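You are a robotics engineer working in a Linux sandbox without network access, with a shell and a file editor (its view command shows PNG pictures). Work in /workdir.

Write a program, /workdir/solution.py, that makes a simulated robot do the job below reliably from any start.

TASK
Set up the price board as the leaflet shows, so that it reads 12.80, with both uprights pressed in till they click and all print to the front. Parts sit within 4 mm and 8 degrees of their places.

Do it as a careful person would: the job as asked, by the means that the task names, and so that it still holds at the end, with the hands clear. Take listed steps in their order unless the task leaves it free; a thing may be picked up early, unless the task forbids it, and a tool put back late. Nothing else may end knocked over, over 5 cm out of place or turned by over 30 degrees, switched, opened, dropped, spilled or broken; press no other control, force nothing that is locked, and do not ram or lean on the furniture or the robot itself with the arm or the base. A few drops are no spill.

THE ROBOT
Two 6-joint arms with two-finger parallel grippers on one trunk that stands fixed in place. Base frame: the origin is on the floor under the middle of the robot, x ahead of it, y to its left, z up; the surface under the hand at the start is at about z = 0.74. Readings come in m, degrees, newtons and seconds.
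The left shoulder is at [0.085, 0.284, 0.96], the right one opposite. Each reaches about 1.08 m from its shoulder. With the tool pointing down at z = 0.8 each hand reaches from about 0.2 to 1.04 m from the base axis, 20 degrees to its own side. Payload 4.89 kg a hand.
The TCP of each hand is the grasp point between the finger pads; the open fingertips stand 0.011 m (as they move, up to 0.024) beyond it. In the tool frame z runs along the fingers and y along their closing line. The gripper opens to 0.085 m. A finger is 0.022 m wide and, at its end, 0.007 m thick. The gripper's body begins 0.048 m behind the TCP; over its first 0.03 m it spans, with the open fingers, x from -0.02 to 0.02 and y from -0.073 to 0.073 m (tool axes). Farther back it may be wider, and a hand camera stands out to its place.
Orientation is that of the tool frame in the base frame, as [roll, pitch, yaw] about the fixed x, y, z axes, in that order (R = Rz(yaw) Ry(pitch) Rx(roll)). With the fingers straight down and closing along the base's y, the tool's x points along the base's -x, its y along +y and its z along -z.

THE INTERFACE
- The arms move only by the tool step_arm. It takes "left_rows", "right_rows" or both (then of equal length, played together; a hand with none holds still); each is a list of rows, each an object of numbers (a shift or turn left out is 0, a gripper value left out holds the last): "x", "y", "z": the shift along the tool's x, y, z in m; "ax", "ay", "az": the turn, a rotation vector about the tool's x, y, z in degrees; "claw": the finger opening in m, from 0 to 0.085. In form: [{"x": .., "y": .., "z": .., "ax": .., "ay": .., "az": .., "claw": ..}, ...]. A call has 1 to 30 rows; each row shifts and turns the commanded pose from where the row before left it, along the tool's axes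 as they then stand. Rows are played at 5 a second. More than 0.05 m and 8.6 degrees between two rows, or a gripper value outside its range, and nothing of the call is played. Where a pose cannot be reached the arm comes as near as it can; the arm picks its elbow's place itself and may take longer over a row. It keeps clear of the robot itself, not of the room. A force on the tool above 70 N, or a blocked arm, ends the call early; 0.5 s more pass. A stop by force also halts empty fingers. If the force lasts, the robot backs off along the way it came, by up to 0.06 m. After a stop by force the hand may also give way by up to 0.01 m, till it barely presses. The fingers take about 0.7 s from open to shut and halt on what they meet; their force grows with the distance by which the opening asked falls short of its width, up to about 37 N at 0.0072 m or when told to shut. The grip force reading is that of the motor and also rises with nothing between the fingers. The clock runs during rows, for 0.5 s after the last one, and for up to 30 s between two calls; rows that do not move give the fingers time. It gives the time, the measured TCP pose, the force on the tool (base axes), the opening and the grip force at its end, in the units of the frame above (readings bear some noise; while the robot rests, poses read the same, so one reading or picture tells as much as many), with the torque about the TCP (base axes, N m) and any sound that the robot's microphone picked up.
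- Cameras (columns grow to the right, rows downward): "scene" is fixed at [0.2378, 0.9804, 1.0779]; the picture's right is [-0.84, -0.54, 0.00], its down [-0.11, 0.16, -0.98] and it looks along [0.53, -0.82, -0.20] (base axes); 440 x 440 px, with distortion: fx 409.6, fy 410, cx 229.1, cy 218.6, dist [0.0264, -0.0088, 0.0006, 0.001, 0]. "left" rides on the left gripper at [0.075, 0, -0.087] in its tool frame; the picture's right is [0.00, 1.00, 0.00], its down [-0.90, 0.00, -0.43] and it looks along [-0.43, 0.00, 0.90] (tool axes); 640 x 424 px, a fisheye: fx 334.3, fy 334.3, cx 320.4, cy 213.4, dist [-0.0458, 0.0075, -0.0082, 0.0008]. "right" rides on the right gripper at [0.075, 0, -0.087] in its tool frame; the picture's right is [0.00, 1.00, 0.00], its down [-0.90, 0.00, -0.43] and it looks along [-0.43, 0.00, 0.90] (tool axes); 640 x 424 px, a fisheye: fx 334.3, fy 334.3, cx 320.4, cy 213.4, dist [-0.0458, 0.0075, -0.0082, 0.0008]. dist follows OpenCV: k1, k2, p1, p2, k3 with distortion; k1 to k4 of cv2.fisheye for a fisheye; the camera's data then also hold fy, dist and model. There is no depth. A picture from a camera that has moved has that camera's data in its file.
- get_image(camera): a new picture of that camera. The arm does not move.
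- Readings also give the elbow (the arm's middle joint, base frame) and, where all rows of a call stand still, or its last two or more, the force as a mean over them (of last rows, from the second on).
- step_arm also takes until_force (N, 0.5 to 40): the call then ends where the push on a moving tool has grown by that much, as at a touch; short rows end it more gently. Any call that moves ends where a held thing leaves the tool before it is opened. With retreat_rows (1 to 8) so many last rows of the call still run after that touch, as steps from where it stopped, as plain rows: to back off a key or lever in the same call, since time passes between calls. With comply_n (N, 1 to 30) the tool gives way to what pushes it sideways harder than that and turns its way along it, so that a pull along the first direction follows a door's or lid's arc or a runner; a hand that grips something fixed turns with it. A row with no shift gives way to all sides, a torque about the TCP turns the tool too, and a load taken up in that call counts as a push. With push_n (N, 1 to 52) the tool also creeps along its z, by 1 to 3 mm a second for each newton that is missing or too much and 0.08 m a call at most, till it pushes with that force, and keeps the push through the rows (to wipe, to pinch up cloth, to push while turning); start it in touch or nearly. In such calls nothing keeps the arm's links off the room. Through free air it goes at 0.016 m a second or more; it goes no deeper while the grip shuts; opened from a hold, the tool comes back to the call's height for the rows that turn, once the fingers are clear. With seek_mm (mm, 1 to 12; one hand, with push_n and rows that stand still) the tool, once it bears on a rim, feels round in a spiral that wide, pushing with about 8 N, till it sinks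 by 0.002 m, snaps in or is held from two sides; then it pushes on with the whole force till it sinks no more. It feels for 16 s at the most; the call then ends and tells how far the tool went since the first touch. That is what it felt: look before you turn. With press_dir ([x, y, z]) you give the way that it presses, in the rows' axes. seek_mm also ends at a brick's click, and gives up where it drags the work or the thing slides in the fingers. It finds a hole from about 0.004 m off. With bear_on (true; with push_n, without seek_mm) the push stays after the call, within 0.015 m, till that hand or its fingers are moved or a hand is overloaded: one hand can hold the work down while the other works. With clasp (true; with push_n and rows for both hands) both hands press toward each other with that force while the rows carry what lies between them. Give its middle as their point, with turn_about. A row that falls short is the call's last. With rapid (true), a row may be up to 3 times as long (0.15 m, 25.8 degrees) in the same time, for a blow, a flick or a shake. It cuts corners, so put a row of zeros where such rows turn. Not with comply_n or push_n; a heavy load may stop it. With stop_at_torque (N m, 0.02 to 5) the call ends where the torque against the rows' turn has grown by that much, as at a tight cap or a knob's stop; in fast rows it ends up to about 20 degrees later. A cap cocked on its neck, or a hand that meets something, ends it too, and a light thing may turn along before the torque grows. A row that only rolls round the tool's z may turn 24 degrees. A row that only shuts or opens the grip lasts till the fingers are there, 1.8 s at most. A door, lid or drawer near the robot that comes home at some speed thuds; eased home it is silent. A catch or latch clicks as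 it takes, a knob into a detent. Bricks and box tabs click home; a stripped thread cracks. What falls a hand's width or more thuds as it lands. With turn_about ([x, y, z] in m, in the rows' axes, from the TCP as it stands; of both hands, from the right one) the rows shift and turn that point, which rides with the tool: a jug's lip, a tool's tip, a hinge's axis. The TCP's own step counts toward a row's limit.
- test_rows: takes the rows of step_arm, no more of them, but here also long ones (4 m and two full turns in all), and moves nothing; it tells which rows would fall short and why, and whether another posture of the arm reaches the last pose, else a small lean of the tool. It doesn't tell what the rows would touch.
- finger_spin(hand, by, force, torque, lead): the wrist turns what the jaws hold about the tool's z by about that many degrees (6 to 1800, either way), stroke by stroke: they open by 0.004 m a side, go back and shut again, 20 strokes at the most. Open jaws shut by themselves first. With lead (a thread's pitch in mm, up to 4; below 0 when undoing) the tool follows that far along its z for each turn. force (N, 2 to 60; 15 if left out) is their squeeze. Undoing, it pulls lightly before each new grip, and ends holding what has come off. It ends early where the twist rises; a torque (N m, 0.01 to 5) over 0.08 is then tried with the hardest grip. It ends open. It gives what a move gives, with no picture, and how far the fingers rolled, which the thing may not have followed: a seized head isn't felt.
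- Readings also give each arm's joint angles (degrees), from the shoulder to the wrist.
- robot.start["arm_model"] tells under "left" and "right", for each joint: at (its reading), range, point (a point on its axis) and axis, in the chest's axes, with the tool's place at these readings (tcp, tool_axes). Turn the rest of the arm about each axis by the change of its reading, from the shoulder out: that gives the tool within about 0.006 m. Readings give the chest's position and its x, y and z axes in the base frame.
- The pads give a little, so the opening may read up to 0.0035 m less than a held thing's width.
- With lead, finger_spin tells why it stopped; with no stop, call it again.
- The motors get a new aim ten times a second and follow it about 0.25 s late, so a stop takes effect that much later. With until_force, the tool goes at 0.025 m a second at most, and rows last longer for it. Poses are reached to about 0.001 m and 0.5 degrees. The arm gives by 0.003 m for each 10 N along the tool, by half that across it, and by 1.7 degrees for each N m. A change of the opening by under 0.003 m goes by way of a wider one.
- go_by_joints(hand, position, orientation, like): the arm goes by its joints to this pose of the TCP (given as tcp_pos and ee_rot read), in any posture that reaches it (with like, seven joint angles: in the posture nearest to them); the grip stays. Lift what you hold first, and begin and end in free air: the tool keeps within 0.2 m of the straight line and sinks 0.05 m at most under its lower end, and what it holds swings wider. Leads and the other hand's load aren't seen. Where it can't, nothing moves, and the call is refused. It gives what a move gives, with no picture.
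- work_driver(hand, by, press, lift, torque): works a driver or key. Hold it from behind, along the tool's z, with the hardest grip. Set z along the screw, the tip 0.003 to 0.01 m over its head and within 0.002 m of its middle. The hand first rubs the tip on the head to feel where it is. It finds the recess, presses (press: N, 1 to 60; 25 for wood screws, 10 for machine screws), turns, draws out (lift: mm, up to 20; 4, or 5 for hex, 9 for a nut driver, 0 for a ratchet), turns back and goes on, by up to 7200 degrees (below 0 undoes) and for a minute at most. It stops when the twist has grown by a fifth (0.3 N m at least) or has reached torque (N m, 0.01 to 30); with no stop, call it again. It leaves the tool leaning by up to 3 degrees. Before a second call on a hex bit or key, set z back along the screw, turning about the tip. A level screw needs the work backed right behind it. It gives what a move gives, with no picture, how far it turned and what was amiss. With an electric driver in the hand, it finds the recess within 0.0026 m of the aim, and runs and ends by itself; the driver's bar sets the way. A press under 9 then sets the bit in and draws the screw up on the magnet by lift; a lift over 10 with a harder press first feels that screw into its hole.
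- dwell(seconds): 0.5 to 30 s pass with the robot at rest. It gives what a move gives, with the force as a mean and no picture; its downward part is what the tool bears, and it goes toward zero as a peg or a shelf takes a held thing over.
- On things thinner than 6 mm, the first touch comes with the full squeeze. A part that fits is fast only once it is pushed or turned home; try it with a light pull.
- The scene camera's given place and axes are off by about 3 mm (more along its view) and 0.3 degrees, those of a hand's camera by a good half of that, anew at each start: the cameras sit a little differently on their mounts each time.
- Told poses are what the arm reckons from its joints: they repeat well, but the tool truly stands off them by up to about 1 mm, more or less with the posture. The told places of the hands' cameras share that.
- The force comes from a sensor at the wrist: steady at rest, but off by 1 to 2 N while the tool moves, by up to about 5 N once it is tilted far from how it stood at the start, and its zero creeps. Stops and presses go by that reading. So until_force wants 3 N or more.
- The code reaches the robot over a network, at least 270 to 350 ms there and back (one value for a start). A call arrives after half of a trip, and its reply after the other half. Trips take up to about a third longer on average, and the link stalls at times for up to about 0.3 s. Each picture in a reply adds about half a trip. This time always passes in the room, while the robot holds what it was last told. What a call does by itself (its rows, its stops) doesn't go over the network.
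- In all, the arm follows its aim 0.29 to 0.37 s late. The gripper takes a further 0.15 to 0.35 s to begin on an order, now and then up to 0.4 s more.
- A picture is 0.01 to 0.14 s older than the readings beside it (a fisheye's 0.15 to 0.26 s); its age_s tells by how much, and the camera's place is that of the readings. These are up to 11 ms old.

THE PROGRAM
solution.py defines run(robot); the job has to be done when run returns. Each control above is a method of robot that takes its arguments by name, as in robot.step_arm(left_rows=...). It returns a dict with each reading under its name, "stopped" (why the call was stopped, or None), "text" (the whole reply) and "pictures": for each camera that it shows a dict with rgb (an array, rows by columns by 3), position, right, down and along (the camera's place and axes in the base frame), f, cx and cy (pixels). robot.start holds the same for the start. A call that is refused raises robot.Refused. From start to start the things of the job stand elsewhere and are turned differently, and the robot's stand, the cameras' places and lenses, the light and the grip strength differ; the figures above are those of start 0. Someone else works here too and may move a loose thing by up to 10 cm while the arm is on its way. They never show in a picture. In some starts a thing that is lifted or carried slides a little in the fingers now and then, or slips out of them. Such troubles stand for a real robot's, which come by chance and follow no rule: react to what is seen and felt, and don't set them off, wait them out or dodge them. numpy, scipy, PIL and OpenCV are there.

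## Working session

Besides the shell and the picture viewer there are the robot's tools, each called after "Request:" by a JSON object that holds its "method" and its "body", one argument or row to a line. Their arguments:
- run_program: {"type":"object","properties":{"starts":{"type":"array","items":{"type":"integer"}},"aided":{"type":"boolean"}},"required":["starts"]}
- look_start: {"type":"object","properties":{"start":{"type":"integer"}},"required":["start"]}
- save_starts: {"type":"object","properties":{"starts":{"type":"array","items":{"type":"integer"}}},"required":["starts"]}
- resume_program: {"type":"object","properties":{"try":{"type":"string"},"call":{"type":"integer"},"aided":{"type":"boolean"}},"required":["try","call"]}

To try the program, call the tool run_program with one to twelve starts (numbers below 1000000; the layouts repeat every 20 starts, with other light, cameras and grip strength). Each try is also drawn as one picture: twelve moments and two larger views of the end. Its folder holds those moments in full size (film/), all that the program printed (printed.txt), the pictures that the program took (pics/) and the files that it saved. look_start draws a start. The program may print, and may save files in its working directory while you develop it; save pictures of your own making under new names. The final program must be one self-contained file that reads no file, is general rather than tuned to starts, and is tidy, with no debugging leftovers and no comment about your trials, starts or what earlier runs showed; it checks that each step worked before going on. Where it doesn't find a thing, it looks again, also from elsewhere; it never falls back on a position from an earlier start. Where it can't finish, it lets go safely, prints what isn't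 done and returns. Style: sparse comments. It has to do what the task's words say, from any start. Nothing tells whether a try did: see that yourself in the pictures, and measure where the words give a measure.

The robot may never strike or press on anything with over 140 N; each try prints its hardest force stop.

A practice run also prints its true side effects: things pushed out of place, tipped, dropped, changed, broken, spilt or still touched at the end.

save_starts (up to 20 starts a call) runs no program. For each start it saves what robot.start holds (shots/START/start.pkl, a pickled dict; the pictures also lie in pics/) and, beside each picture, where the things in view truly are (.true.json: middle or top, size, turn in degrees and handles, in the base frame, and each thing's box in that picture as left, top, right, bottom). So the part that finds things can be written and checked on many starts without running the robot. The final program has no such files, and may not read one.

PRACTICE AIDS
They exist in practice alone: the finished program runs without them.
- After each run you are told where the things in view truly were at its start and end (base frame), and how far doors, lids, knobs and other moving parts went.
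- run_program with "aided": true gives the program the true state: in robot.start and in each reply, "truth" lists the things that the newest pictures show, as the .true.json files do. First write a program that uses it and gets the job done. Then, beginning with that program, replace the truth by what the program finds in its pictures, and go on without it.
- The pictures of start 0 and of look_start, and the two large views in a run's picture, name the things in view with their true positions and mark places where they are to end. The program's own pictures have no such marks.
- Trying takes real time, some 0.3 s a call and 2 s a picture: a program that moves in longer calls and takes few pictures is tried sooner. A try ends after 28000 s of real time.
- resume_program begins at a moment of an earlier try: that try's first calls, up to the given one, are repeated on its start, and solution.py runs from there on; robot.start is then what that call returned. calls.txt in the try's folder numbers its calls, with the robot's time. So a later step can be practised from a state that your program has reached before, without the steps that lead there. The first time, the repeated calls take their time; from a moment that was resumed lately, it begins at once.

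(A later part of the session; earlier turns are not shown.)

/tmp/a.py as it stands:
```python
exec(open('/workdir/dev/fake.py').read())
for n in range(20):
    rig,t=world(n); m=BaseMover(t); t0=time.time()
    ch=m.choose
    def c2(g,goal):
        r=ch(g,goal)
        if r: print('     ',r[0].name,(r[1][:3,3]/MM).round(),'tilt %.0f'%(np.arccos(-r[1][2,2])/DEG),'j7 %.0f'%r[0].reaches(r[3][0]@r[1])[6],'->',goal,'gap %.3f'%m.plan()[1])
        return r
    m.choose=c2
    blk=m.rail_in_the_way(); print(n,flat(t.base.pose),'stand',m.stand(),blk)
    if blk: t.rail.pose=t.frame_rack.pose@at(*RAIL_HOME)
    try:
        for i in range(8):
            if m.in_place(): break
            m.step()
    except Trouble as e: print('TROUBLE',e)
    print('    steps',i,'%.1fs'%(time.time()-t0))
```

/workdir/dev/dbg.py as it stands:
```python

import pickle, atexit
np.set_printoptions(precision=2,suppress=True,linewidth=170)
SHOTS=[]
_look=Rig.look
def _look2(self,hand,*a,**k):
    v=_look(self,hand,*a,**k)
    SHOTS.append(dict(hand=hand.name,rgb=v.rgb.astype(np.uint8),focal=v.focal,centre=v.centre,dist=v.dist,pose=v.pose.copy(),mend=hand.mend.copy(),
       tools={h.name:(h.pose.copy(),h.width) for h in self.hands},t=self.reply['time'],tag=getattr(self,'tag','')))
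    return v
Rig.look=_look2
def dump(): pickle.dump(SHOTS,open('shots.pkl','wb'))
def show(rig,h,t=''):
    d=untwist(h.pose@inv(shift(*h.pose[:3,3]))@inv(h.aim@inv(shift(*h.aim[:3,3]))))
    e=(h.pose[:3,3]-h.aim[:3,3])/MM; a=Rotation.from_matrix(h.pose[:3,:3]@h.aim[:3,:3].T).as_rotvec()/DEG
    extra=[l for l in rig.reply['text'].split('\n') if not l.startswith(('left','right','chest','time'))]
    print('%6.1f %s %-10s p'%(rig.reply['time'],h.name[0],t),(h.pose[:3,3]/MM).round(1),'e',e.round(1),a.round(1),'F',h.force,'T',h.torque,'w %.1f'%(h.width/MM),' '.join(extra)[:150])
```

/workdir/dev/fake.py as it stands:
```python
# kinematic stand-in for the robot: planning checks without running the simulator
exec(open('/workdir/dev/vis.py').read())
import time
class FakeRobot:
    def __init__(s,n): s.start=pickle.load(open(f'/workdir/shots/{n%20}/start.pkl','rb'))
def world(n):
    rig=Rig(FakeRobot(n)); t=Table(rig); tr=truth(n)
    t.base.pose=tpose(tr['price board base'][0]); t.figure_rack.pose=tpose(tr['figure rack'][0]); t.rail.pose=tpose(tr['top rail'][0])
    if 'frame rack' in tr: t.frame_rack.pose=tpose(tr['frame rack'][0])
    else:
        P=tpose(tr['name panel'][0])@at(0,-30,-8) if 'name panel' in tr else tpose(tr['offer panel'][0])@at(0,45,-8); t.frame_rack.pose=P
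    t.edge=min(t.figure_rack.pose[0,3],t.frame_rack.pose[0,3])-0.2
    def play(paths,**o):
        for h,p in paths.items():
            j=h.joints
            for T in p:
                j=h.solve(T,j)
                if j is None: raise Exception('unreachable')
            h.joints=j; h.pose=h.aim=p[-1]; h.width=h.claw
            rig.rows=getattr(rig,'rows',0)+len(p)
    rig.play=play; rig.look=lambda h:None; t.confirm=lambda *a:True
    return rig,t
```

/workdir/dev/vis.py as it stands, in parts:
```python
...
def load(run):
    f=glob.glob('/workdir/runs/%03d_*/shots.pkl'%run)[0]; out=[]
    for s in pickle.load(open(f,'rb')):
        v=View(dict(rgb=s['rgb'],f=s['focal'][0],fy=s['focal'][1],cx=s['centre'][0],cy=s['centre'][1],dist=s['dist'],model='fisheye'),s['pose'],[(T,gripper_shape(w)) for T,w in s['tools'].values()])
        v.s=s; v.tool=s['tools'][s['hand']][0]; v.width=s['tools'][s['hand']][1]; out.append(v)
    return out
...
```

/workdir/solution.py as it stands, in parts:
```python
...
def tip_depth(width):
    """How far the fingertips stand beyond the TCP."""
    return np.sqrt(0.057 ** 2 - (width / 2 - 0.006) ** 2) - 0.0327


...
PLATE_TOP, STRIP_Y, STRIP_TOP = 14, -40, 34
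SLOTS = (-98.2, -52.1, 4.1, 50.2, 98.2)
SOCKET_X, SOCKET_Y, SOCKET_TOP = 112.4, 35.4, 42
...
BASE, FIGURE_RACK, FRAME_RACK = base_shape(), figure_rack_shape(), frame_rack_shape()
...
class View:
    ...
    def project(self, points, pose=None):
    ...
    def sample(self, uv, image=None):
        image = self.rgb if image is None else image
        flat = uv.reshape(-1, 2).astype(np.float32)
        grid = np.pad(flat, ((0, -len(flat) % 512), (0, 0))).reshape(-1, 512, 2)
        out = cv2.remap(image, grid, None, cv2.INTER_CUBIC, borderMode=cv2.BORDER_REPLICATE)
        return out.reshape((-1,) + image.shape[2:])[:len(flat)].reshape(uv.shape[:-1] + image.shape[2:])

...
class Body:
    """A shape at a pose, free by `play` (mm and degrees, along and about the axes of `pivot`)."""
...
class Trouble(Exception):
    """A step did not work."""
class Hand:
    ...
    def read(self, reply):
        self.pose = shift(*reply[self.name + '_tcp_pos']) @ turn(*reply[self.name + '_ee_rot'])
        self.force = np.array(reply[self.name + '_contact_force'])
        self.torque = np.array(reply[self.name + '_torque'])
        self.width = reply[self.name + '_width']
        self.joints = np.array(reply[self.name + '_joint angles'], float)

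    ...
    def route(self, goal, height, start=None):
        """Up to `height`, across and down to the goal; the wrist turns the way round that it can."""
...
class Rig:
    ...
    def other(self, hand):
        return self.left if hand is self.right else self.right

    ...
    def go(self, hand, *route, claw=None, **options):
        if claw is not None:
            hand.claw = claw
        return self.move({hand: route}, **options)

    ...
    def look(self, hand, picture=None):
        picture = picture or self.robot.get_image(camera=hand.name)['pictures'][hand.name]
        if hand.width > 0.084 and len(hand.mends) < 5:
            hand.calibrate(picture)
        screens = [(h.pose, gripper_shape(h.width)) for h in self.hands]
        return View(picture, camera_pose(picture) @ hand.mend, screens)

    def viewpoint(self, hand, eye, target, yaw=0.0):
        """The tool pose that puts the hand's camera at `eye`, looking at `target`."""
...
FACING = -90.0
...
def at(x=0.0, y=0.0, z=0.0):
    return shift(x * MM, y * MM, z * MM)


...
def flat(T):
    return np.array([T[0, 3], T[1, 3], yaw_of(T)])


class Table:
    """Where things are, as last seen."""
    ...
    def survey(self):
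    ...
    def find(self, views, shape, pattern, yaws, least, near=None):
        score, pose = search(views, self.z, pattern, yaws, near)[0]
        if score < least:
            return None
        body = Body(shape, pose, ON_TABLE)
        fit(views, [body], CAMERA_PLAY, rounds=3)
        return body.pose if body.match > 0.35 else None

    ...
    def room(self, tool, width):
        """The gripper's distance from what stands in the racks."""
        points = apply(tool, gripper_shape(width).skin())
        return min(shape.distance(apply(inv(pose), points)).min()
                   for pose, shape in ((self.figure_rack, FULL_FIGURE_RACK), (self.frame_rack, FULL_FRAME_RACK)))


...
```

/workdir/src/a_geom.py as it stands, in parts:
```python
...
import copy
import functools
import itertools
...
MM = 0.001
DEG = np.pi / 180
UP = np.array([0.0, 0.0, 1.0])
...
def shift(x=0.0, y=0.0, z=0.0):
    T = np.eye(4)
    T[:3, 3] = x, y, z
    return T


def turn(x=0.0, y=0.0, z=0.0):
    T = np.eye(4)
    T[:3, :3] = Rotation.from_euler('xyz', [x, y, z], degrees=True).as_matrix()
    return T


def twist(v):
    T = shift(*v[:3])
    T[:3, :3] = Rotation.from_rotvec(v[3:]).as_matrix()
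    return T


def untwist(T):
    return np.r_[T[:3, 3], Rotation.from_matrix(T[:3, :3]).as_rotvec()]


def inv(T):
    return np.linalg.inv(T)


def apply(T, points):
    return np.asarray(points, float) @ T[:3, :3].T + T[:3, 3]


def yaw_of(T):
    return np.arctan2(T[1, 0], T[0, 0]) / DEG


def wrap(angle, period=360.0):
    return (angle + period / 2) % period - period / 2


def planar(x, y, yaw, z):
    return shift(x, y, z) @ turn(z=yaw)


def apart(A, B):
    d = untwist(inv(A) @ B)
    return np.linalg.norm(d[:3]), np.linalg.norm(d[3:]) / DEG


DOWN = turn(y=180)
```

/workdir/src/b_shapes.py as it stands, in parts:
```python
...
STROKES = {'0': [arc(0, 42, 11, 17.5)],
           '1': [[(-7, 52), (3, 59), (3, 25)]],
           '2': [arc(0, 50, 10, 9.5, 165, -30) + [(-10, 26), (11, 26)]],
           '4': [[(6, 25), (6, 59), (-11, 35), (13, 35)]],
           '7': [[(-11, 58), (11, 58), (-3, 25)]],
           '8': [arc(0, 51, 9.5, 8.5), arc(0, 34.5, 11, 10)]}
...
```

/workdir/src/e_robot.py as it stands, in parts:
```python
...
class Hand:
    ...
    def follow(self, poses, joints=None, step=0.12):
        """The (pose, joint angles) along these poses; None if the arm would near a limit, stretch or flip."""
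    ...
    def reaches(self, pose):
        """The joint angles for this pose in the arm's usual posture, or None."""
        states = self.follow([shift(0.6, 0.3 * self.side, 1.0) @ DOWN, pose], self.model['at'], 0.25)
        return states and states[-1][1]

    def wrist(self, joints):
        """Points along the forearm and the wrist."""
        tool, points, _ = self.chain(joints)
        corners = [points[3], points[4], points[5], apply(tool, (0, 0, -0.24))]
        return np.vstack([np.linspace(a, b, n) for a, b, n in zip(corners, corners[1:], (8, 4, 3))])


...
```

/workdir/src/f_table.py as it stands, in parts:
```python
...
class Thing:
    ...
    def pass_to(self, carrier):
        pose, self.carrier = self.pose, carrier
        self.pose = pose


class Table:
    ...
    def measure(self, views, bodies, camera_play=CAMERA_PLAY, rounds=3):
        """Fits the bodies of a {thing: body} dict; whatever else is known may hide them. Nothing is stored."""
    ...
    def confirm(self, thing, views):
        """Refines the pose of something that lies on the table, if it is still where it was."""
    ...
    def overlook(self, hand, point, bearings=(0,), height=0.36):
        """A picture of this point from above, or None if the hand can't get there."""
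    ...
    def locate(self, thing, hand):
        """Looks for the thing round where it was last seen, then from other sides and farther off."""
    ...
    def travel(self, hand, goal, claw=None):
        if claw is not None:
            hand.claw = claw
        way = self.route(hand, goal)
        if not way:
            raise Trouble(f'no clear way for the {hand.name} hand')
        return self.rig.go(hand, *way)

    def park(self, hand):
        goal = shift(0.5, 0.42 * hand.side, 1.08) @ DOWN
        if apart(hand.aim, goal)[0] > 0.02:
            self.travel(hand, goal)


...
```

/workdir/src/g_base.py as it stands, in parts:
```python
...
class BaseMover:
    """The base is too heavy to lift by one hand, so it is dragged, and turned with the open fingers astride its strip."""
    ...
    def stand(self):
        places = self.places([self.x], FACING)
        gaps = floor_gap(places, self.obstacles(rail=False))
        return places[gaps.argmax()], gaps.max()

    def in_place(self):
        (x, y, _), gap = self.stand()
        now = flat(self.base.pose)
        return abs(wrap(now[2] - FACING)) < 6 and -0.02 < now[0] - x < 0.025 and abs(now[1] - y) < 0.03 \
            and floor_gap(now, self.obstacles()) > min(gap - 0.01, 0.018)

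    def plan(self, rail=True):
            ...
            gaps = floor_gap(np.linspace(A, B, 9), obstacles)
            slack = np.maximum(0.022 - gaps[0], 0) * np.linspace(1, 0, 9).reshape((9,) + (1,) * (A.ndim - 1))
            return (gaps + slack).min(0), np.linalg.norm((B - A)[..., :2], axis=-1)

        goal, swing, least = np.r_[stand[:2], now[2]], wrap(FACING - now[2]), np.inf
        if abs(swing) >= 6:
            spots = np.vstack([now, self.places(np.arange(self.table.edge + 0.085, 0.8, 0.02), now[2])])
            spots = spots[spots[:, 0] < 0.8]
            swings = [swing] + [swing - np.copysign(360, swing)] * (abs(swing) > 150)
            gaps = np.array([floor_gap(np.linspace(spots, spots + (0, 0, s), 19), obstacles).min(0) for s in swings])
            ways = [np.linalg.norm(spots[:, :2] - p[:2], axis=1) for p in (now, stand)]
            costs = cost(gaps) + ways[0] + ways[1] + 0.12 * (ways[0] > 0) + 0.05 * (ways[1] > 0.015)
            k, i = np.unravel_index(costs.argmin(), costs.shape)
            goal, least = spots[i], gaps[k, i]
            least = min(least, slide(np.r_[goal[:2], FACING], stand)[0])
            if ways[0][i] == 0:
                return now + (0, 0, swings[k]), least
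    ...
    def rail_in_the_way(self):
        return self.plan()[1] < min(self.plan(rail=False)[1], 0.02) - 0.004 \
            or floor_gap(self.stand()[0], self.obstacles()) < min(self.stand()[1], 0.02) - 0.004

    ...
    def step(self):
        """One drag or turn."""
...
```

```bash
cd /workdir; sed -i 's/swings = \[swing\] + \[swing - np.copysign(360, swing)\] \* (abs(swing) > 150)/swings = [s for s in (swing, swing - 360, swing + 360) if abs(s) < 210]/' src/g_base.py; python3 /tmp/a.py
```

```text
0 [  0.8   -0.01 158.  ] stand (array([  0.64,   0.05, -90.  ]), np.float64(0.04500000000000026)) False
      right [112.  35.  40.] tilt 0 j7 46 -> [  0.64   0.05 158.  ] gap 0.030
      right [  0. -40.  28.] tilt 0 j7 -5 -> [  0.64   0.05 278.  ] gap 0.030
    steps 2 2.1s
1 [  0.77  -0.01 -28.  ] stand (array([  0.64,  -0.01, -90.  ]), np.float64(0.053858062899677206)) False
      right [  0. -40.  28.] tilt 0 j7 -76 -> [  0.77  -0.01 -98.  ] gap 0.028
      right [  0. -40.  41.] tilt 0 j7 -67 -> [  0.64  -0.01 -91.  ] gap 0.038
    steps 2 1.1s
2 [  0.85  -0.03 173.  ] stand (array([  0.67,   0.05, -90.  ]), np.float64(0.047330267767708045)) False
      left [105. -40.  41.] tilt 0 j7 13 -> [  0.68   0.05 173.  ] gap 0.025
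      right [  0. -40.  28.] tilt 0 j7 -20 -> [  0.68   0.05 278.  ] gap 0.035
    steps 2 1.5s
3 [   0.84    0.04 -140.  ] stand (array([  0.67,   0.02, -90.  ]), np.float64(0.04502808520196752)) False
      left [ 50. -40.  41.] tilt 0 j7 59 -> [   0.68    0.02 -140.  ] gap 0.037
      left [  0. -40.  28.] tilt 0 j7 -62 -> [  0.68   0.02 -82.  ] gap 0.037
    steps 2 1.4s
4 [  0.94   0.02 169.  ] stand (array([  0.64,   0.07, -90.  ]), np.float64(0.019904889987728325)) False
      left [105. -40.  41.] tilt 0 j7 4 -> [  0.78   0.06 169.  ] gap 0.018
      right [  0. -40.  28.] tilt 0 j7 -19 -> [  0.78   0.06 278.  ] gap 0.018
      left [ -0. -40.  41.] tilt 0 j7 -70 -> [  0.64   0.07 -89.  ] gap 0.017
    steps 3 2.7s
5 [   0.61    0.13 -177.  ] stand (array([  0.64,   0.05, -90.  ]), np.float64(0.03916044942038867)) False
      left [  0. -40.  41.] tilt 0 j7 15 -> [   0.65    0.05 -177.  ] gap 0.022
      right [  0. -40.  28.] tilt 0 j7 -29 -> [  0.65   0.05 -82.  ] gap 0.028
    steps 2 2.2s
6 [  0.99  -0.07 -10.  ] stand (array([  0.66,  -0.01, -90.  ]), np.float64(0.03500000000000028)) True
      right [-105.  -40.   41.] tilt 0 j7 23 -> [  0.67  -0.01 -10.  ] gap 0.020
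      left [  0. -40.  28.] tilt 0 j7 -39 -> [  0.67  -0.01 -98.  ] gap 0.020
    steps 2 1.7s
7 [0.7  0.02 8.  ] stand (array([  0.64,  -0.01, -90.  ]), np.float64(0.04657341663157699)) True
      right [-105.  -40.   41.] tilt 0 j7 16 -> [ 0.64 -0.01  8.  ] gap 0.032
      left [  0. -40.  28.] tilt 0 j7 -21 -> [  0.64  -0.01 -98.  ] gap 0.032
    steps 2 1.5s
8 [  0.8   0.1 -82. ] stand (array([  0.68,   0.1 , -90.  ]), np.float64(0.04500000000000029)) False
      left [ -0. -40.  41.] tilt 0 j7 -67 -> [  0.69   0.1  -82.  ] gap 0.029
      left [  0. -40.  28.] tilt 0 j7 59 -> [  0.68   0.1  -98.  ] gap 0.039
    steps 2 1.2s
9 [  0.74   0.02 150.  ] stand (array([  0.64,   0.04, -90.  ]), np.float64(0.03547946643904992)) False
      left [112.  35.  40.] tilt 0 j7 -8 -> [  0.64   0.04 150.  ] gap 0.022
      right [  0. -40.  28.] tilt 0 j7 3 -> [  0.64   0.04 278.  ] gap 0.022
    steps 2 1.9s
10 [0.8  0.09 4.  ] stand (array([  0.64,   0.08, -90.  ]), np.float64(0.04258627830401787)) False
      left [  0. -40.  28.] tilt 0 j7 -35 -> [  0.8    0.09 -98.  ] gap 0.025
      left [  0. -40.  41.] tilt 0 j7 104 -> [  0.64   0.08 -91.  ] gap 0.036
    steps 2 1.3s
11 [  0.67  -0.01 -40.  ] stand (array([  0.64,  -0.02, -90.  ]), np.float64(0.05534107416035945)) False
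      right [  0. -40.  28.] tilt 0 j7 -62 -> [  0.67  -0.01 -98.  ] gap 0.041
      right [  0. -40.  41.] tilt 0 j7 -64 -> [  0.64  -0.02 -91.  ] gap 0.052
    steps 2 1.2s
12 [  0.66  -0.03 151.  ] stand (array([  0.64,  -0.01, -90.  ]), np.float64(0.051581379903684846)) False
      right [  0. -40.  28.] tilt 0 j7 -4 -> [  0.66  -0.03 278.  ] gap 0.019
    steps 1 1.3s
13 [   0.86   -0.18 -177.  ] stand (array([  0.64,  -0.11, -90.  ]), np.float64(0.045740847098212384)) False
      right [105. -40.  41.] tilt 0 j7 8 -> [   0.64   -0.11 -177.  ] gap 0.034
      right [  0. -40.  28.] tilt 0 j7 -40 -> [  0.64  -0.11 -82.  ] gap 0.034
    steps 2 1.8s
14 [   0.87    0.04 -169.  ] stand (array([  0.64,   0.1 , -90.  ]), np.float64(0.04139342359836039)) False
      left [105. -40.  41.] tilt 0 j7 28 -> [   0.65    0.1  -169.  ] gap 0.029
      left [  0. -40.  28.] tilt 0 j7 -98 -> [  0.65   0.1  -82.  ] gap 0.029
    steps 2 2.2s
15 [  1.    -0.11 164.  ] stand (array([  0.67,  -0.06, -90.  ]), np.float64(0.06297734703039748)) False
      right [112.  35.  40.] tilt 0 j7 28 -> [  0.67  -0.06 164.  ] gap 0.052
      right [  0. -40.  28.] tilt 0 j7 -19 -> [  0.67  -0.06 278.  ] gap 0.053
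    steps 2 1.5s
16 [0.72 0.02 2.  ] stand (array([  0.64,   0.06, -90.  ]), np.float64(0.04814312854910753)) False
      left [-112.   35.   40.] tilt 0 j7 24 -> [0.65 0.06 2.  ] gap 0.035
      left [  0. -40.  28.] tilt 0 j7 -31 -> [  0.65   0.06 -98.  ] gap 0.035
    steps 2 1.8s
17 [  0.79   0.04 106.  ] stand (array([  0.68,   0.05, -90.  ]), np.float64(0.04500000000000029)) False
      right [  0. -40.  28.] tilt 0 j7 40 -> [  0.79   0.04 278.  ] gap 0.027
      left [ -0. -40.  41.] tilt 0 j7 -70 -> [  0.68   0.05 -89.  ] gap 0.037
    steps 2 1.4s
18 [  0.78  -0.11 105.  ] stand (array([  0.64,  -0.11, -90.  ]), np.float64(0.03500000000000025)) False
      right [  0. -40.  28.] tilt 0 j7 32 -> [  0.78  -0.11 278.  ] gap 0.027
      right [ -0. -40.  41.] tilt 0 j7 103 -> [  0.64  -0.11 -89.  ] gap 0.034
    steps 2 2.1s
19 [0.74 0.06 2.  ] stand (array([  0.64,  -0.02, -90.  ]), np.float64(0.036003038632168416)) True
      left [-50. -40.  41.] tilt 0 j7 24 -> [ 0.64 -0.02  2.  ] gap 0.022
      left [  0. -40.  28.] tilt 0 j7 -26 -> [  0.64  -0.02 -98.  ] gap 0.022
    steps 2 1.5s
```

```bash
cd /workdir; cat > src/h_parts.py <<'E'


# ---------------------------------------------------------------- taking parts and fitting them

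PRICE = '1280'
UPRIGHT_TOP = PLATE_TOP + 200


def face_grips(height, flips, tilts=(0, -15, 15, -28, 28)):
    return [at(z=height) @ turn(z=flip) @ DOWN @ turn(y=tilt) for tilt in tilts for flip in flips]


def rail_grips():
    return [at(x, 0, 3.5 + 11 * abs(np.sin(tilt * DEG)) + 20 * abs(np.sin(roll * DEG))) @ turn(x=roll) @ turn(z=flip)
            @ DOWN @ turn(y=tilt) @ shift(z=-tip_depth(0.024))
            for roll in (0, -12, 12, -22, 22, -30, 30) for tilt in (0, -15, 15, -28, 28) for x in (0,) for flip in (180, 0)]


@dataclasses.dataclass
class Fitting:
    """How a part is taken and where it goes. Lengths in mm."""
    part: Thing
    hand: Hand
    grips: list
    thickness: float
    seat: tuple
    mouth: float
    eyes: list
    mates: list = ()
    standoff: float = 45
    draw: float = 32
    push: float = 4


class Fitter:
    def __init__(self, table):
        self.table, self.rig = table, table.rig

    def read_tiles(self):
        """The tiles by their figures."""
        table, rack = self.table, self.table.figure_rack
        xs, zs = np.arange(-17, 17.5), np.arange(20, 64.5)
        face = np.stack(np.meshgrid(xs, [-2], zs, indexing='ij'), -1)[:, 0] * MM
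        models = []
        for strokes in STROKES.values():
            line = np.vstack([np.linspace(a, b, 30) for stroke in strokes for a, b in zip(stroke, stroke[1:])])
            models.append(np.exp(-cdist(face[..., ::2].reshape(-1, 2) / MM, line).min(1) ** 2 / 12))
        for bearing in (0, 15, -15):
            view = table.overlook(self.rig.left, apply(rack.pose, (0, -0.04, 0.04)), (bearing,), 0.2)
            if view is None or not (table.confirm(rack, [view]) or table.find(rack, [view])):
                table.locate(rack, self.rig.left)
                continue
            inks = [-view.sample(view.project(apply(tile.pose, face)))[..., 1].ravel() for tile in table.tiles]
            likeness = np.corrcoef(models, inks)[:len(models), len(models):]
            figures, tiles = linear_sum_assignment(-likeness)
            print('figures', likeness[figures, tiles], tiles)
            if likeness[figures, tiles].min() > 0.5:
                for figure, i in zip(STROKES, tiles):
                    table.tiles[i].name = f'tile {figure}'
                return {figure: table.tiles[i] for figure, i in zip(STROKES, tiles)}
        raise Trouble('the figures could not be read')

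    def fittings(self):
        table, left, right = self.table, self.rig.left, self.rig.right
        tiles = self.read_tiles()
        for tile, x in reversed(list(zip([tiles[figure] for figure in PRICE] + [table.unit], SLOTS))):
            yield Fitting(tile, left, face_grips(58, (0,)), 4, (x, STRIP_Y, PLATE_TOP), STRIP_TOP,
                          [(25, 25, 230), (40, 30, 230), (10, 20, 250)])
        for upright, x in zip(table.uprights, (SOCKET_X, -SOCKET_X)):
            yield Fitting(upright, right, [at(z=110) @ turn(z=90) @ DOWN @ turn(y=-tilt) for tilt in (40, 48)], 20,
                          (x, SOCKET_Y, PLATE_TOP), SOCKET_TOP, [(-75, 35, 240), (-90, 40, 260), (-60, 40, 260)],
                          standoff=65, draw=40, push=35)
        front = [(-12, 15, 270), (-25, 20, 270), (0, 25, 270)]
        yield Fitting(table.name_panel, right, face_grips(66, (180, 0)), 4, (0, SOCKET_Y, 84), UPRIGHT_TOP, front, table.uprights)
        yield Fitting(table.offer_panel, right, face_grips(39, (180, 0)), 4, (0, SOCKET_Y, 158), UPRIGHT_TOP, front, table.uprights)
        yield Fitting(table.rail, right, rail_grips(), 24, (0, SOCKET_Y, UPRIGHT_TOP - 14), UPRIGHT_TOP, front, table.uprights)
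        yield Fitting(table.star, left, face_grips(72, (0, 180)), 3, (0, SOCKET_Y, UPRIGHT_TOP - 8), UPRIGHT_TOP + 8,
                      [(20, 22, 230), (35, 25, 230), (5, 25, 250)], [table.rail], standoff=55)

    def choose_grip(self, job, goals):
        """The first grip with which the hand can take the part and bring it to these poses."""
        table, hand, part = self.table, job.hand, job.part
        for grip in job.grips:
            tool = part.pose @ grip
            joints = hand.reaches(tool)
            if joints is not None and hand.follow([tool @ at(z=-job.standoff), at(z=job.draw + 30) @ tool], joints) \
                    and table.room(hand, tool, joints, job.thickness * MM + 0.016, but=[part], arms=False) > 0.002 \
                    and all(hand.reaches(goal @ self.squared(grip)) is not None for goal in goals):
                return grip
        raise Trouble(f'the {part.name} is out of reach')

    @staticmethod
    def squared(grip):
        """The grip once the pads have turned the part square to them."""
        closing = grip[:3, 1]
        axis = np.round(closing)
        swing = Rotation.align_vectors([axis], [closing])[0].as_rotvec()
        return shift(z=0.011) @ twist(np.r_[0, 0, 0, swing]) @ shift(z=-0.011) @ grip

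    def take(self, job, goals):
        table, rig, hand, part = self.table, self.rig, job.hand, job.part
        source = part.carrier or part
        for _ in range(4):
            grip = self.choose_grip(job, goals)
            table.travel(hand, part.pose @ grip @ at(z=-job.standoff), job.thickness * MM + 0.024)
            rig.tag = 'take ' + part.name
            planned = part.pose
            if not table.confirm(source, [rig.look(hand)]):
                table.locate(source, hand)
                continue
            print('take', part.name, untwist(inv(planned) @ part.pose) / np.repeat([MM, DEG], 3))
            if apart(planned, part.pose)[0] > 0.008:
                continue
            tool = part.pose @ grip
            rig.go(hand, tool @ at(z=-job.standoff + 5), settle=1)
            blocked = rig.go(hand, tool, until_force=6)
            if not blocked:
                rig.grip(hand, 0.0)
                show(rig, hand, 'gripped')
                if abs(hand.width / MM - job.thickness) < 2.5:
                    part.carrier, part.offset = hand, inv(self.squared(grip))
                    rig.go(hand, at(z=job.draw) @ hand.aim, step=0.012)
                    show(rig, hand, 'drawn')
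                    return
                rig.grip(hand, job.thickness * MM + 0.024)
            show(rig, hand, 'missed')
            rig.go(hand, tool @ at(z=-job.standoff))
        raise Trouble(f'the {part.name} could not be taken')

    def seat(self, job):
        """Where the part is to end, going by the parts that it fits into."""
        pose = self.table.base.pose @ at(*job.seat)
        if len(job.mates) == 2:
            ends = sorted(apply(inv(pose), [apply(mate.pose, (0, 0, 0.195)) for mate in job.mates]).tolist())
            middle, way = np.mean(ends, axis=0), np.subtract(ends[1], ends[0])
            return pose @ planar(*middle[:2], np.arctan2(way[1], way[0]) / DEG, 0)
        if job.mates:
            x, y, yaw = flat(inv(pose) @ job.mates[0].pose)
            return pose @ planar(x, y, wrap(yaw, 180), 0)
        return pose

    def watch(self, job, turn_no):
        """Brings the free hand's camera to where it sees the part go in."""
        table, observer = self.table, self.rig.other(job.hand)
        target = apply(table.base.pose @ at(*job.seat[:2], job.mouth), (0, 0, 0))
        for k in range(len(job.eyes)):
            bearing, rise, distance = job.eyes[(turn_no + k) % len(job.eyes)]
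            bearing += yaw_of(table.base.pose) - FACING
            eye = target + turn(y=rise, z=bearing)[:3, :3] @ (-distance * MM, 0, 0)
            goal = self.rig.viewpoint(observer, eye, target + 0.03 * UP, bearing)
            if apart(goal, observer.aim)[0] < 0.01:
                return
            way = table.route(observer, goal)
            if way:
                self.rig.go(observer, *way, claw=0.085)
                return
        raise Trouble(f'no view of the {job.part.name}')

    def sight(self, job):
        """Measures the part and what it goes into with both cameras."""
        table, part = self.table, job.part
        views = [self.rig.look(hand) for hand in self.rig.hands]
        bodies = {table.base: Body(BASE, table.base.pose, (3, 3, 0.5, 0.1, 0.1, 1))}
        for mate in job.mates:
            bodies[mate] = Body(mate.shape, mate.pose, (1.5, 1.5, 1.5, 0.5, 0.5, 0.7), reach=6)
        if part.carrier is job.hand:
            bodies[part] = Body(part.shape, part.pose, (4, 1, 4, 0.7, 4, 0.7), part.offset @ np.eye(4) if False else inv(part.offset), reach=10)
        else:
            bodies[part] = Body(part.shape, part.pose, (2, 2, 3, 2, 2, 2))
        table.measure(views, bodies)
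        print('  sight', ' '.join('%s %.2f/%d' % (t.name, b.match, b.seen) for t, b in bodies.items()),
              untwist(inv(part.pose) @ bodies[part].pose) / np.repeat([MM, DEG], 3), 'sd', bodies[part].spread)
        for thing, body in bodies.items():
            thing.pose = body.pose
        return bodies

    def lower(self, job, heights, force):
        """Brings the part to these heights over its seat, each time making up for the arm's lag."""
        hand = job.hand
        for height in heights:
            lag = inv(hand.pose) @ hand.aim
            stopped = self.rig.go(hand, self.seat(job) @ at(z=height) @ inv(job.part.offset) @ lag, step=0.005, until_force=force)
            show(self.rig, hand, 'low %.0f' % height)
            print('     at', untwist(inv(self.seat(job)) @ job.part.pose) / np.repeat([MM, DEG], 3))
            if stopped:
                return stopped
        return None

    def fit_part(self, job):
        table, rig, hand, part = self.table, self.rig, job.hand, job.part
        depth = job.mouth - job.seat[2]
        if job.hand.aim[1, 3] * 0 == 0 and getattr(self, 'last', None) is not hand:
            table.park(rig.other(hand))
        self.last = hand
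        self.take(job, [self.seat(job) @ at(z=z) for z in (0, depth + 30)])
        if part is table.rail and abs(wrap(yaw_of(part.pose) - FACING)) > 90:
            part.offset = part.offset @ turn(z=180)
        table.travel(hand, self.seat(job) @ at(z=depth + 14) @ inv(part.offset))
        self.watch(job, 0)
        rig.tag = 'hover ' + part.name
        for _ in range(3):
            self.sight(job)
            hover = self.seat(job) @ at(z=depth + 14)
            off, twisted = apart(hover, part.pose)
            rig.go(hand, hover @ inv(part.offset))
            if off < 0.003 and twisted < 1.5:
                break
        self.lower(job, (depth + 8, depth + 3, -6), 4)
        if job.push > 4:
            rig.go(hand, at(z=-20) @ hand.aim, step=0.002, until_force=job.push)
            show(rig, hand, 'pushed')
            print('     at', untwist(inv(self.seat(job)) @ job.part.pose) / np.repeat([MM, DEG], 3))
            rig.go(hand, hand.pose)
        rig.grip(hand, job.thickness * MM + 0.016)
        part.pass_to(table.base)
        rig.go(hand, hand.aim @ at(z=-job.standoff), step=0.015)
        rig.tag = 'done ' + part.name
        self.sight(job)
        print('  ends', untwist(inv(table.base.pose @ at(*job.seat)) @ part.pose) / np.repeat([MM, DEG], 3))
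E
sed -i 's/^import functools/import dataclasses\nimport functools/' src/a_geom.py
sed -i 's/part.offset @ np.eye(4) if False else inv(part.offset)/shift(*inv(part.offset)[:3, 3])/' src/h_parts.py
cat > dev/e6.py <<'E'
def run(robot):
    g=Rig(robot); t=Table(g)
    try:
        t.survey()
        m=BaseMover(t)
        for i in range(8):
            print('base',flat(t.base.pose)*[1000,1000,1], m.in_place())
            if m.in_place(): break
            m.step()
        f=Fitter(t)
        for job in f.fittings():
            f.fit_part(job)
        for h in g.hands: t.park(h)
    except Exception as e:
        import traceback; traceback.print_exc(); print(traceback.format_exc()[-600:])
    dump()
E
cat > mk.sh <<'E'
#!/bin/sh
cd /workdir; cat src/*.py dev/dbg.py dev/$1.py > solution.py
E
chmod +x mk.sh; ./mk.sh e6
cat > /tmp/a.py <<'E'
exec(open('/workdir/dev/fake.py').read())
import builtins
def show(*a): pass
for n in range(20):
    rig,t=world(n); m=BaseMover(t); t0=time.time()
    if m.rail_in_the_way(): t.rail.pose=t.frame_rack.pose@at(*RAIL_HOME)
    t.base.pose=planar(*m.stand()[0],0.74)
    f=Fitter(t); f.read_tiles=lambda:dict(zip('871024',t.tiles)); f.sight=lambda j:None
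    p=print; out=[]
    try:
        for job in f.fittings():
            rig.grip=lambda h,c:(setattr(h,'claw',c),setattr(h,'width',max(c,job.thickness*MM)))
            cg=f.choose_grip
            g=cg(job,[f.seat(job)@at(z=z) for z in (0,job.mouth-job.seat[2]+30)]); out.append([i for i,x in enumerate(job.grips) if x is g][0])
            globals()['print']=lambda *a,**k:None
            f.fit_part(job); job.part.pose=f.seat(job)
            globals()['print']=p
    except Trouble as e: p('TROUBLE',job.part.name,e)
    globals()['print']=p
    print(n,out,'%.1fs'%(time.time()-t0),rig.rows)
E
python3 /tmp/a.py
```

```text
TROUBLE upright no view of the upright
0 [0, 0, 0, 0, 0, 0] 5.6s 392
TROUBLE upright no view of the upright
1 [0, 0, 0, 0, 0, 0] 6.1s 404
TROUBLE upright no view of the upright
2 [0, 0, 0, 0, 0, 0] 5.6s 398
TROUBLE upright no clear way for the right hand
3 [0, 0, 0, 0, 0, 0, 0] 6.3s 492
TROUBLE upright no view of the upright
4 [0, 0, 0, 0, 0, 0] 5.8s 389
TROUBLE upright no view of the upright
5 [0, 0, 0, 0, 0, 0] 5.5s 392
TROUBLE upright no view of the upright
6 [0, 0, 0, 0, 0, 0] 5.3s 395
TROUBLE upright no view of the upright
7 [0, 0, 0, 0, 0, 0] 5.5s 403
TROUBLE upright no view of the upright
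8 [0, 0, 0, 0, 0, 0] 5.0s 402
TROUBLE upright no view of the upright
9 [0, 0, 0, 0, 0, 0] 5.0s 391
TROUBLE upright no view of the upright
10 [0, 0, 0, 0, 0, 0] 5.0s 397
TROUBLE upright no view of the upright
11 [0, 0, 0, 0, 0, 0] 5.7s 398
TROUBLE upright no view of the upright
12 [0, 0, 0, 0, 0, 0] 5.8s 394
TROUBLE upright no view of the upright
13 [0, 0, 0, 0, 0, 0] 4.5s 391
TROUBLE upright no view of the upright
14 [0, 0, 0, 0, 0, 0] 5.2s 389
TROUBLE upright no view of the upright
15 [0, 0, 0, 0, 0, 0] 5.7s 406
TROUBLE upright no view of the upright
16 [0, 0, 0, 0, 0, 0] 5.3s 393
TROUBLE upright no view of the upright
17 [0, 0, 0, 0, 0, 0] 5.3s 400
TROUBLE upright no view of the upright
18 [0, 0, 0, 0, 0, 0] 5.1s 395
TROUBLE upright no view of the upright
19 [0, 0, 0, 0, 0, 0] 6.3s 400
```

```bash
cd /workdir; cat > /tmp/b.py <<'E'
exec(open('/workdir/dev/fake.py').read())
s=pickle.load(open('shots/0/start.pkl','rb'))
print(np.array(s['arm_model']['right']['point']), s['arm_model']['right']['tcp'], s['arm_model']['right']['range'])
for n in (0,13,14):
  rig,t=world(n); m=BaseMover(t); t.base.pose=planar(*m.stand()[0],0.74); L,R=rig.hands
  for x in (SOCKET_X,-SOCKET_X):
    T=t.base.pose@at(x,SOCKET_Y,56)@at(z=110)@turn(z=90)@DOWN@turn(y=-40); R.joints=R.reaches(T); R.pose=R.aim=T; R.width=R.claw=0.02
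    print(n,x,R.joints,R.wrist(R.joints)[[7,11,14]].ravel())
    target=apply(t.base.pose,np.array([x,SOCKET_Y,42])*MM)
    for rise,d in ((25,260),(35,260),(25,300),(35,300)):
        o=[]
        for bearing in (-45,-60,-75,-90,-105):
            eye=target+turn(y=rise,z=bearing)[:3,:3]@(-d*MM,0,0); G=rig.viewpoint(L,eye,target+0.03*UP,bearing); j=L.reaches(G)
            o.append(np.nan if j is None else t.room(L,G,j)*1000)
        print('   ',rise,d,np.array(o).round())
E
python3 /tmp/b.py
```

```text
[[ 0.06 -0.42  0.  ]
 [ 0.03 -0.28  0.  ]
 [ 0.03 -0.28  0.  ]
 [ 0.12 -0.4   0.42]
 [ 0.49 -0.32  0.31]
 [ 0.47 -0.2   0.31]
 [ 0.57 -0.18  0.21]] [0.5658, -0.1794, 0.0666] [[-170.0, 170.0], [-95.0, 112.0], [0.0, 0.0], [2.0, 164.0], [-66.0, 273.0], [-170.0, 170.0], [-175.0, 175.0]]
0 112.4 [ 24.12  31.56   0.   106.53 175.53 105.23  18.93] [ 0.5  -0.22  1.03  0.45 -0.1   1.03  0.52 -0.07  1.09]
    25 260 [14. 42. 42. 51. 63.]
    35 260 [-6. 12. 14. 25. 36.]
    25 300 [41. 65. 65. 72. 86.]
    35 300 [19. 34. 37. 44. 58.]
0 -112.4 [ 41.02  47.1    0.    75.56 155.   114.95  33.68] [0.54 0.01 1.04 0.46 0.1  1.04 0.52 0.16 1.09]
    25 260 [14. 42. 42. 51. 52.]
    35 260 [-6. 12. 14. 25. 36.]
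    25 300 [41. 65. 65. 62. 54.]
    35 300 [19. 34. 37. 44. 58.]
13 112.4 [  7.74  24.66   0.   119.78 184.18  94.96   5.94] [ 0.46 -0.36  1.03  0.44 -0.23  1.03  0.52 -0.22  1.09]
    25 260 [15. 42. 43. 52. 64.]
    35 260 [-5. 13. 15. 25. 36.]
    25 300 [42. 66. 66. 73. 87.]
    35 300 [20. 34. 38. 45. 59.]
13 -112.4 [ 30.19  35.61   0.    98.51 170.08 108.85  24.02] [ 0.51 -0.15  1.03  0.45 -0.04  1.03  0.52  0.    1.09]
    25 260 [15. 42. 43. 52. 53.]
    35 260 [-5. 13. 15. 25. 36.]
    25 300 [42. 66. 66. 67. 60.]
    35 300 [20. 34. 38. 45. 59.]
14 112.4 [ 28.8   34.56   0.   100.53 171.43 108.04  22.83] [ 0.51 -0.16  1.03  0.45 -0.05  1.03  0.52 -0.01  1.09]
    25 260 [15. 42. 42. 52. 64.]
    35 260 [-5. 12. 15. 25. 36.]
    25 300 [42. 66. 65. 72. 87.]
    35 300 [20. 34. 37. 45. 58.]
14 -112.4 [ 44.01  52.13   0.    65.37 148.62 116.53  36.49] [0.55 0.06 1.04 0.46 0.15 1.04 0.52 0.21 1.09]
    25 260 [15. 42. 42. 50. 58.]
    35 260 [-5. 12. 15. 25. 36.]
    25 300 [42. 66. 60. 51. 65.]
    35 300 [20. 34. 37. 45. 58.]
```

```bash
cd /workdir; sed -i 's/\[(-75, 35, 240), (-90, 40, 260), (-60, 40, 260)\]/[(-75, 25, 265), (-90, 28, 280), (-60, 25, 300)]/' src/h_parts.py; python3 /tmp/a.py
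```

```text
TROUBLE upright no clear way for the right hand
0 [0, 0, 0, 0, 0, 0, 0] 4.2s 474
TROUBLE upright no clear way for the right hand
1 [0, 0, 0, 0, 0, 0, 0] 4.5s 487
TROUBLE upright no clear way for the right hand
2 [0, 0, 0, 0, 0, 0, 0] 4.1s 481
TROUBLE upright no clear way for the right hand
3 [0, 0, 0, 0, 0, 0, 0] 4.1s 479
TROUBLE upright no clear way for the right hand
4 [0, 0, 0, 0, 0, 0, 0] 4.4s 471
TROUBLE upright no clear way for the right hand
5 [0, 0, 0, 0, 0, 0, 0] 4.2s 474
TROUBLE upright no clear way for the right hand
6 [0, 0, 0, 0, 0, 0, 0] 4.0s 479
TROUBLE upright no clear way for the right hand
7 [0, 0, 0, 0, 0, 0, 0] 4.6s 486
TROUBLE upright no clear way for the right hand
8 [0, 0, 0, 0, 0, 0, 0] 4.2s 485
TROUBLE upright no clear way for the right hand
9 [0, 0, 0, 0, 0, 0, 0] 4.2s 473
TROUBLE upright no clear way for the right hand
10 [0, 0, 0, 0, 0, 0, 0] 4.0s 480
TROUBLE upright no clear way for the right hand
11 [0, 0, 0, 0, 0, 0, 0] 4.7s 480
TROUBLE upright no clear way for the right hand
12 [0, 0, 0, 0, 0, 0, 0] 4.8s 476
TROUBLE upright no clear way for the right hand
13 [0, 0, 0, 0, 0, 0, 0] 3.2s 475
TROUBLE upright no clear way for the right hand
14 [0, 0, 0, 0, 0, 0, 0] 4.4s 471
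TROUBLE upright no clear way for the right hand
15 [0, 0, 0, 0, 0, 0, 0] 4.8s 491
TROUBLE upright no clear way for the right hand
16 [0, 0, 0, 0, 0, 0, 0] 4.4s 475
TROUBLE upright no clear way for the right hand
17 [0, 0, 0, 0, 0, 0, 0] 4.3s 483
TROUBLE upright no clear way for the right hand
18 [0, 0, 0, 0, 0, 0, 0] 3.6s 479
TROUBLE upright no clear way for the right hand
19 [0, 0, 0, 0, 0, 0, 0] 5.2s 483
```

```bash
cd /workdir; python3 - <<'E'
s=open('src/h_parts.py').read()
s=s.replace('''        if job.hand.aim[1, 3] * 0 == 0 and getattr(self, 'last', None) is not hand:
            table.park(rig.other(hand))
        self.last = hand
''','''        table.park(hand)
        self.watch(job, 0)
''')
s=s.replace('''        self.watch(job, 0)
        rig.tag = 'hover \'''','''        rig.tag = 'hover \'''')
open('src/h_parts.py','w').write(s)
E
python3 /tmp/a.py; ./mk.sh e6
```

```text
0 [0, 0, 0, 0, 0, 0, 0, 0, 0, 0, 0] 8.2s 993
1 [0, 0, 0, 0, 0, 0, 0, 0, 0, 0, 0] 8.3s 1010
2 [0, 0, 0, 0, 0, 0, 0, 0, 0, 10, 0] 8.9s 1002
3 [0, 0, 0, 0, 0, 0, 0, 0, 0, 0, 0] 8.2s 1007
4 [0, 0, 0, 0, 0, 0, 0, 0, 0, 0, 0] 8.1s 985
5 [0, 0, 0, 0, 0, 0, 0, 0, 0, 0, 0] 7.9s 990
6 [0, 0, 0, 0, 0, 0, 0, 0, 0, 0, 0] 7.9s 986
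7 [0, 0, 0, 0, 0, 0, 0, 0, 0, 0, 0] 7.8s 1000
8 [0, 0, 0, 0, 0, 0, 0, 0, 0, 0, 0] 7.6s 1009
9 [0, 0, 0, 0, 0, 0, 0, 0, 0, 0, 0] 7.7s 990
10 [0, 0, 0, 0, 0, 0, 0, 0, 0, 0, 0] 7.6s 997
11 [0, 0, 0, 0, 0, 0, 0, 0, 0, 0, 0] 7.9s 1001
12 [0, 0, 0, 0, 0, 0, 0, 0, 0, 0, 0] 8.3s 989
13 [0, 0, 0, 0, 0, 0, 0, 0, 0, 0, 0] 8.7s 992
14 [0, 0, 0, 0, 0, 0, 0, 0, 0, 0, 0] 8.7s 990
15 [0, 0, 0, 0, 0, 0, 0, 0, 0, 0, 0] 8.1s 1003
TROUBLE top rail no clear way for the right hand
16 [0, 0, 0, 0, 0, 0, 0, 0, 0, 3] 7.9s 864
TROUBLE top rail the top rail is out of reach
17 [0, 0, 0, 0, 0, 0, 0, 0, 0] 8.0s 824
18 [0, 0, 0, 0, 0, 0, 0, 0, 0, 0, 0] 9.3s 982
19 [0, 0, 0, 0, 0, 0, 0, 0, 0, 0, 0] 8.9s 989
```

Request:
{"method": "run_program", "body": {
  "starts": [0]
}}

```text
start 0: the program ran to its end; ended at 421 s after 219 calls; force stops 0; side effects: sign rail is still touched; picture: runs/007_start0/film.png
truly, at the start (base frame, m): price board base middle [0.795, -0.011, 0.764], turned 158.0 degrees; figure one tile middle [0.584, 0.272, 0.783], turned -90.0 degrees; figure two tile middle [0.674, 0.338, 0.783], turned -90.0 degrees; figure eight tile middle [0.583, 0.404, 0.783], turned -90.0 degrees; figure zero tile middle [0.673, 0.404, 0.783], turned -90.0 degrees; unit tile middle [0.764, 0.272, 0.783], turned -90.0 degrees; name panel middle [0.73, -0.275, 0.785], turned -90.0 degrees; offer panel middle [0.655, -0.275, 0.768], turned -90.0 degrees; top rail middle [0.592, -0.275, 0.759], turned -90.0 degrees; star flash middle [0.763, 0.338, 0.795], turned -90.0 degrees; grooved upright middle [0.807, -0.225, 0.85], turned -90.0 degrees; grooved upright middle [0.807, -0.325, 0.85], turned -90.0 degrees; figure seven tile middle [0.584, 0.338, 0.783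], turned -90.0 degrees; figure four tile middle [0.674, 0.272, 0.783], turned -90.0 degrees; figure rack middle [0.694, 0.338, 0.752], turned -90.0 degrees; frame rack middle [0.7, -0.275, 0.757], turned -90.0 degrees
truly, at the end (base frame, m): price board base middle [0.653, 0.046, 0.764], turned -91.0 degrees; figure one tile middle [0.614, 0.145, 0.789], turned -91.0 degrees; figure two tile middle [0.614, 0.098, 0.789], turned -91.0 degrees; figure eight tile middle [0.613, 0.042, 0.789], turned -90.0 degrees; figure zero tile middle [0.666, 0.072, 0.756], turned -90.0 degrees; unit tile middle [0.612, -0.051, 0.789], turned -90.0 degrees; name panel middle [0.689, 0.045, 0.861], turned -91.0 degrees; offer panel middle [0.688, 0.045, 0.918], turned -91.0 degrees; top rail middle [0.588, -0.275, 0.791], turned -90.0 degrees; star flash middle [0.763, 0.338, 0.795], turned -90.0 degrees; grooved upright middle [0.687, -0.066, 0.856], turned -91.0 degrees; grooved upright middle [0.69, 0.157, 0.856], turned -91.0 degrees; frame rack middle [0.698, -0.275, 0.757], turned -90.0 degrees; figure four tile middle [0.673, 0.272, 0.783], turned -90.0 degrees; figure seven tile middle [0.583, 0.338, 0.783], turned -90.0 degrees; figure rack middle [0.693, 0.338, 0.752], turned -90.0 degrees
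pped    p [ 653.4 -273.2  787.8] e [-1.3  1.2 -0.3] [ 0.1  0.  -0.2] F [ 1.6 -0.6 -0.1] T [ 0.1  -0.11  0.07] w 3.9 
 386.1 r drawn      p [ 652.4 -273.   819.9] e [-2.3  1.4 -0.2] [ 0.1  0.1 -0.3] F [ 0.2 -0.3 -1.2] T [0.06 0.02 0.  ] w 3.9 
  sight base 0.84/109 upright 0.85/28 upright 0.94/31 offer panel 0.98/90 [ 1.65  0.23 -1.82  0.35  0.03  0.03] sd [0.73 0.49 0.52 0.63 0.16 0.17]
 396.2 r low 64     p [ 690.    45.9 1002.4] e [ 0.1  0.6 -0.3] [ 0.2 -0.1 -0.1] F [-0.9 -0.4 -0.1] T [ 0.07 -0.12  0.02] w 3.9 
     at [ 0.3  -0.09 63.71  0.03  0.12  0.21]
 397.8 r low 59     p [689.4  46.7 998.1] e [-0.7  1.1  0.1] [ 0.4 -0.1 -0.4] F [-0.3 -0.8 -0.3] T [ 0.15 -0.04  0.01] w 3.9 
     at [-0.5  -0.72 59.41  0.03  0.12 -0.29]
 399.9 r low -6     p [689.3  46.6 977.9] e [-1.1  1.  -0. ] [ 0.4  0.1 -0.5] F [-2.9 -0.2 -0.8] T [ 0.11 -0.02 -0.25] w 3.9 stopped in row 7 (right hand): the force on the tool changed by as much as was asked; the commanded pose now lies on the row's line, as far along as t
     at [-0.36 -1.05 39.22 -0.17  0.12 -0.39]
  sight base 0.85/111 upright 0.87/26 upright 0.87/41 offer panel 0.45/55 [ 0.03 -0.91 -6.62  0.53  0.09 -0.6 ] sd [2.   1.14 0.98 1.57 0.73 0.16]
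  ends [ 1.27  1.1  31.89  0.47  0.01  0.13]
take top rail [-0.64  2.08 -0.01 -0.   -0.   -0.08]
 419.4 r gripped    p [ 589.1 -274.   775.3] e [-1.5  1.9 -0.1] [ 0.3 -0.1 -0.1] F [ 0.  -0.9 -0.7] T [ 0.14 -0.03 -0.01] w 23.9 
 421.3 r drawn      p [ 588.8 -273.9  807.4] e [-1.8  2.  -0. ] [ 0.3 -0.1 -0.1] F [-0.7 -0.4 -1.4] T [ 0.08 -0.1   0.  ] w 23.9 
Traceback (most recent call last):
  File "solution.py", line 1339, in run
    f.fit_part(job)
    ~~~~~~~~~~^^^^^
  File "solution.py", line 1290, in fit_part
    table.travel(hand, self.seat(job) @ at(z=depth + 14) @ inv(part.offset))
    ~~~~~~~~~~~~^^^^^^^^^^^^^^^^^^^^^^^^^^^^^^^^^^^^^^^^^^^^^^^^^^^^^^^^^^^^
  File "solution.py", line 927, in travel
    raise Trouble(f'no clear way for the {hand.name} hand')
<run_path>.Trouble: no clear way for the right hand
Traceback (most recent call last):
  File "solution.py", line 1339, in run
    f.fit_part(job)
    ~~~~~~~~~~^^^^^
  File "solution.py", line 1290, in fit_part
    table.travel(hand, self.seat(job) @ at(z=depth + 14) @ inv(part.offset))
    ~~~~~~~~~~~~^^^^^^^^^^^^^^^^^^^^^^^^^^^^^^^^^^^^^^^^^^^^^^^^^^^^^^^^^^^^
  File "solution.py", line 927, in travel
    raise Trouble(f'no clear way for the {hand.name} hand')
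<run_path>.Trouble: no clear way for the right hand
```

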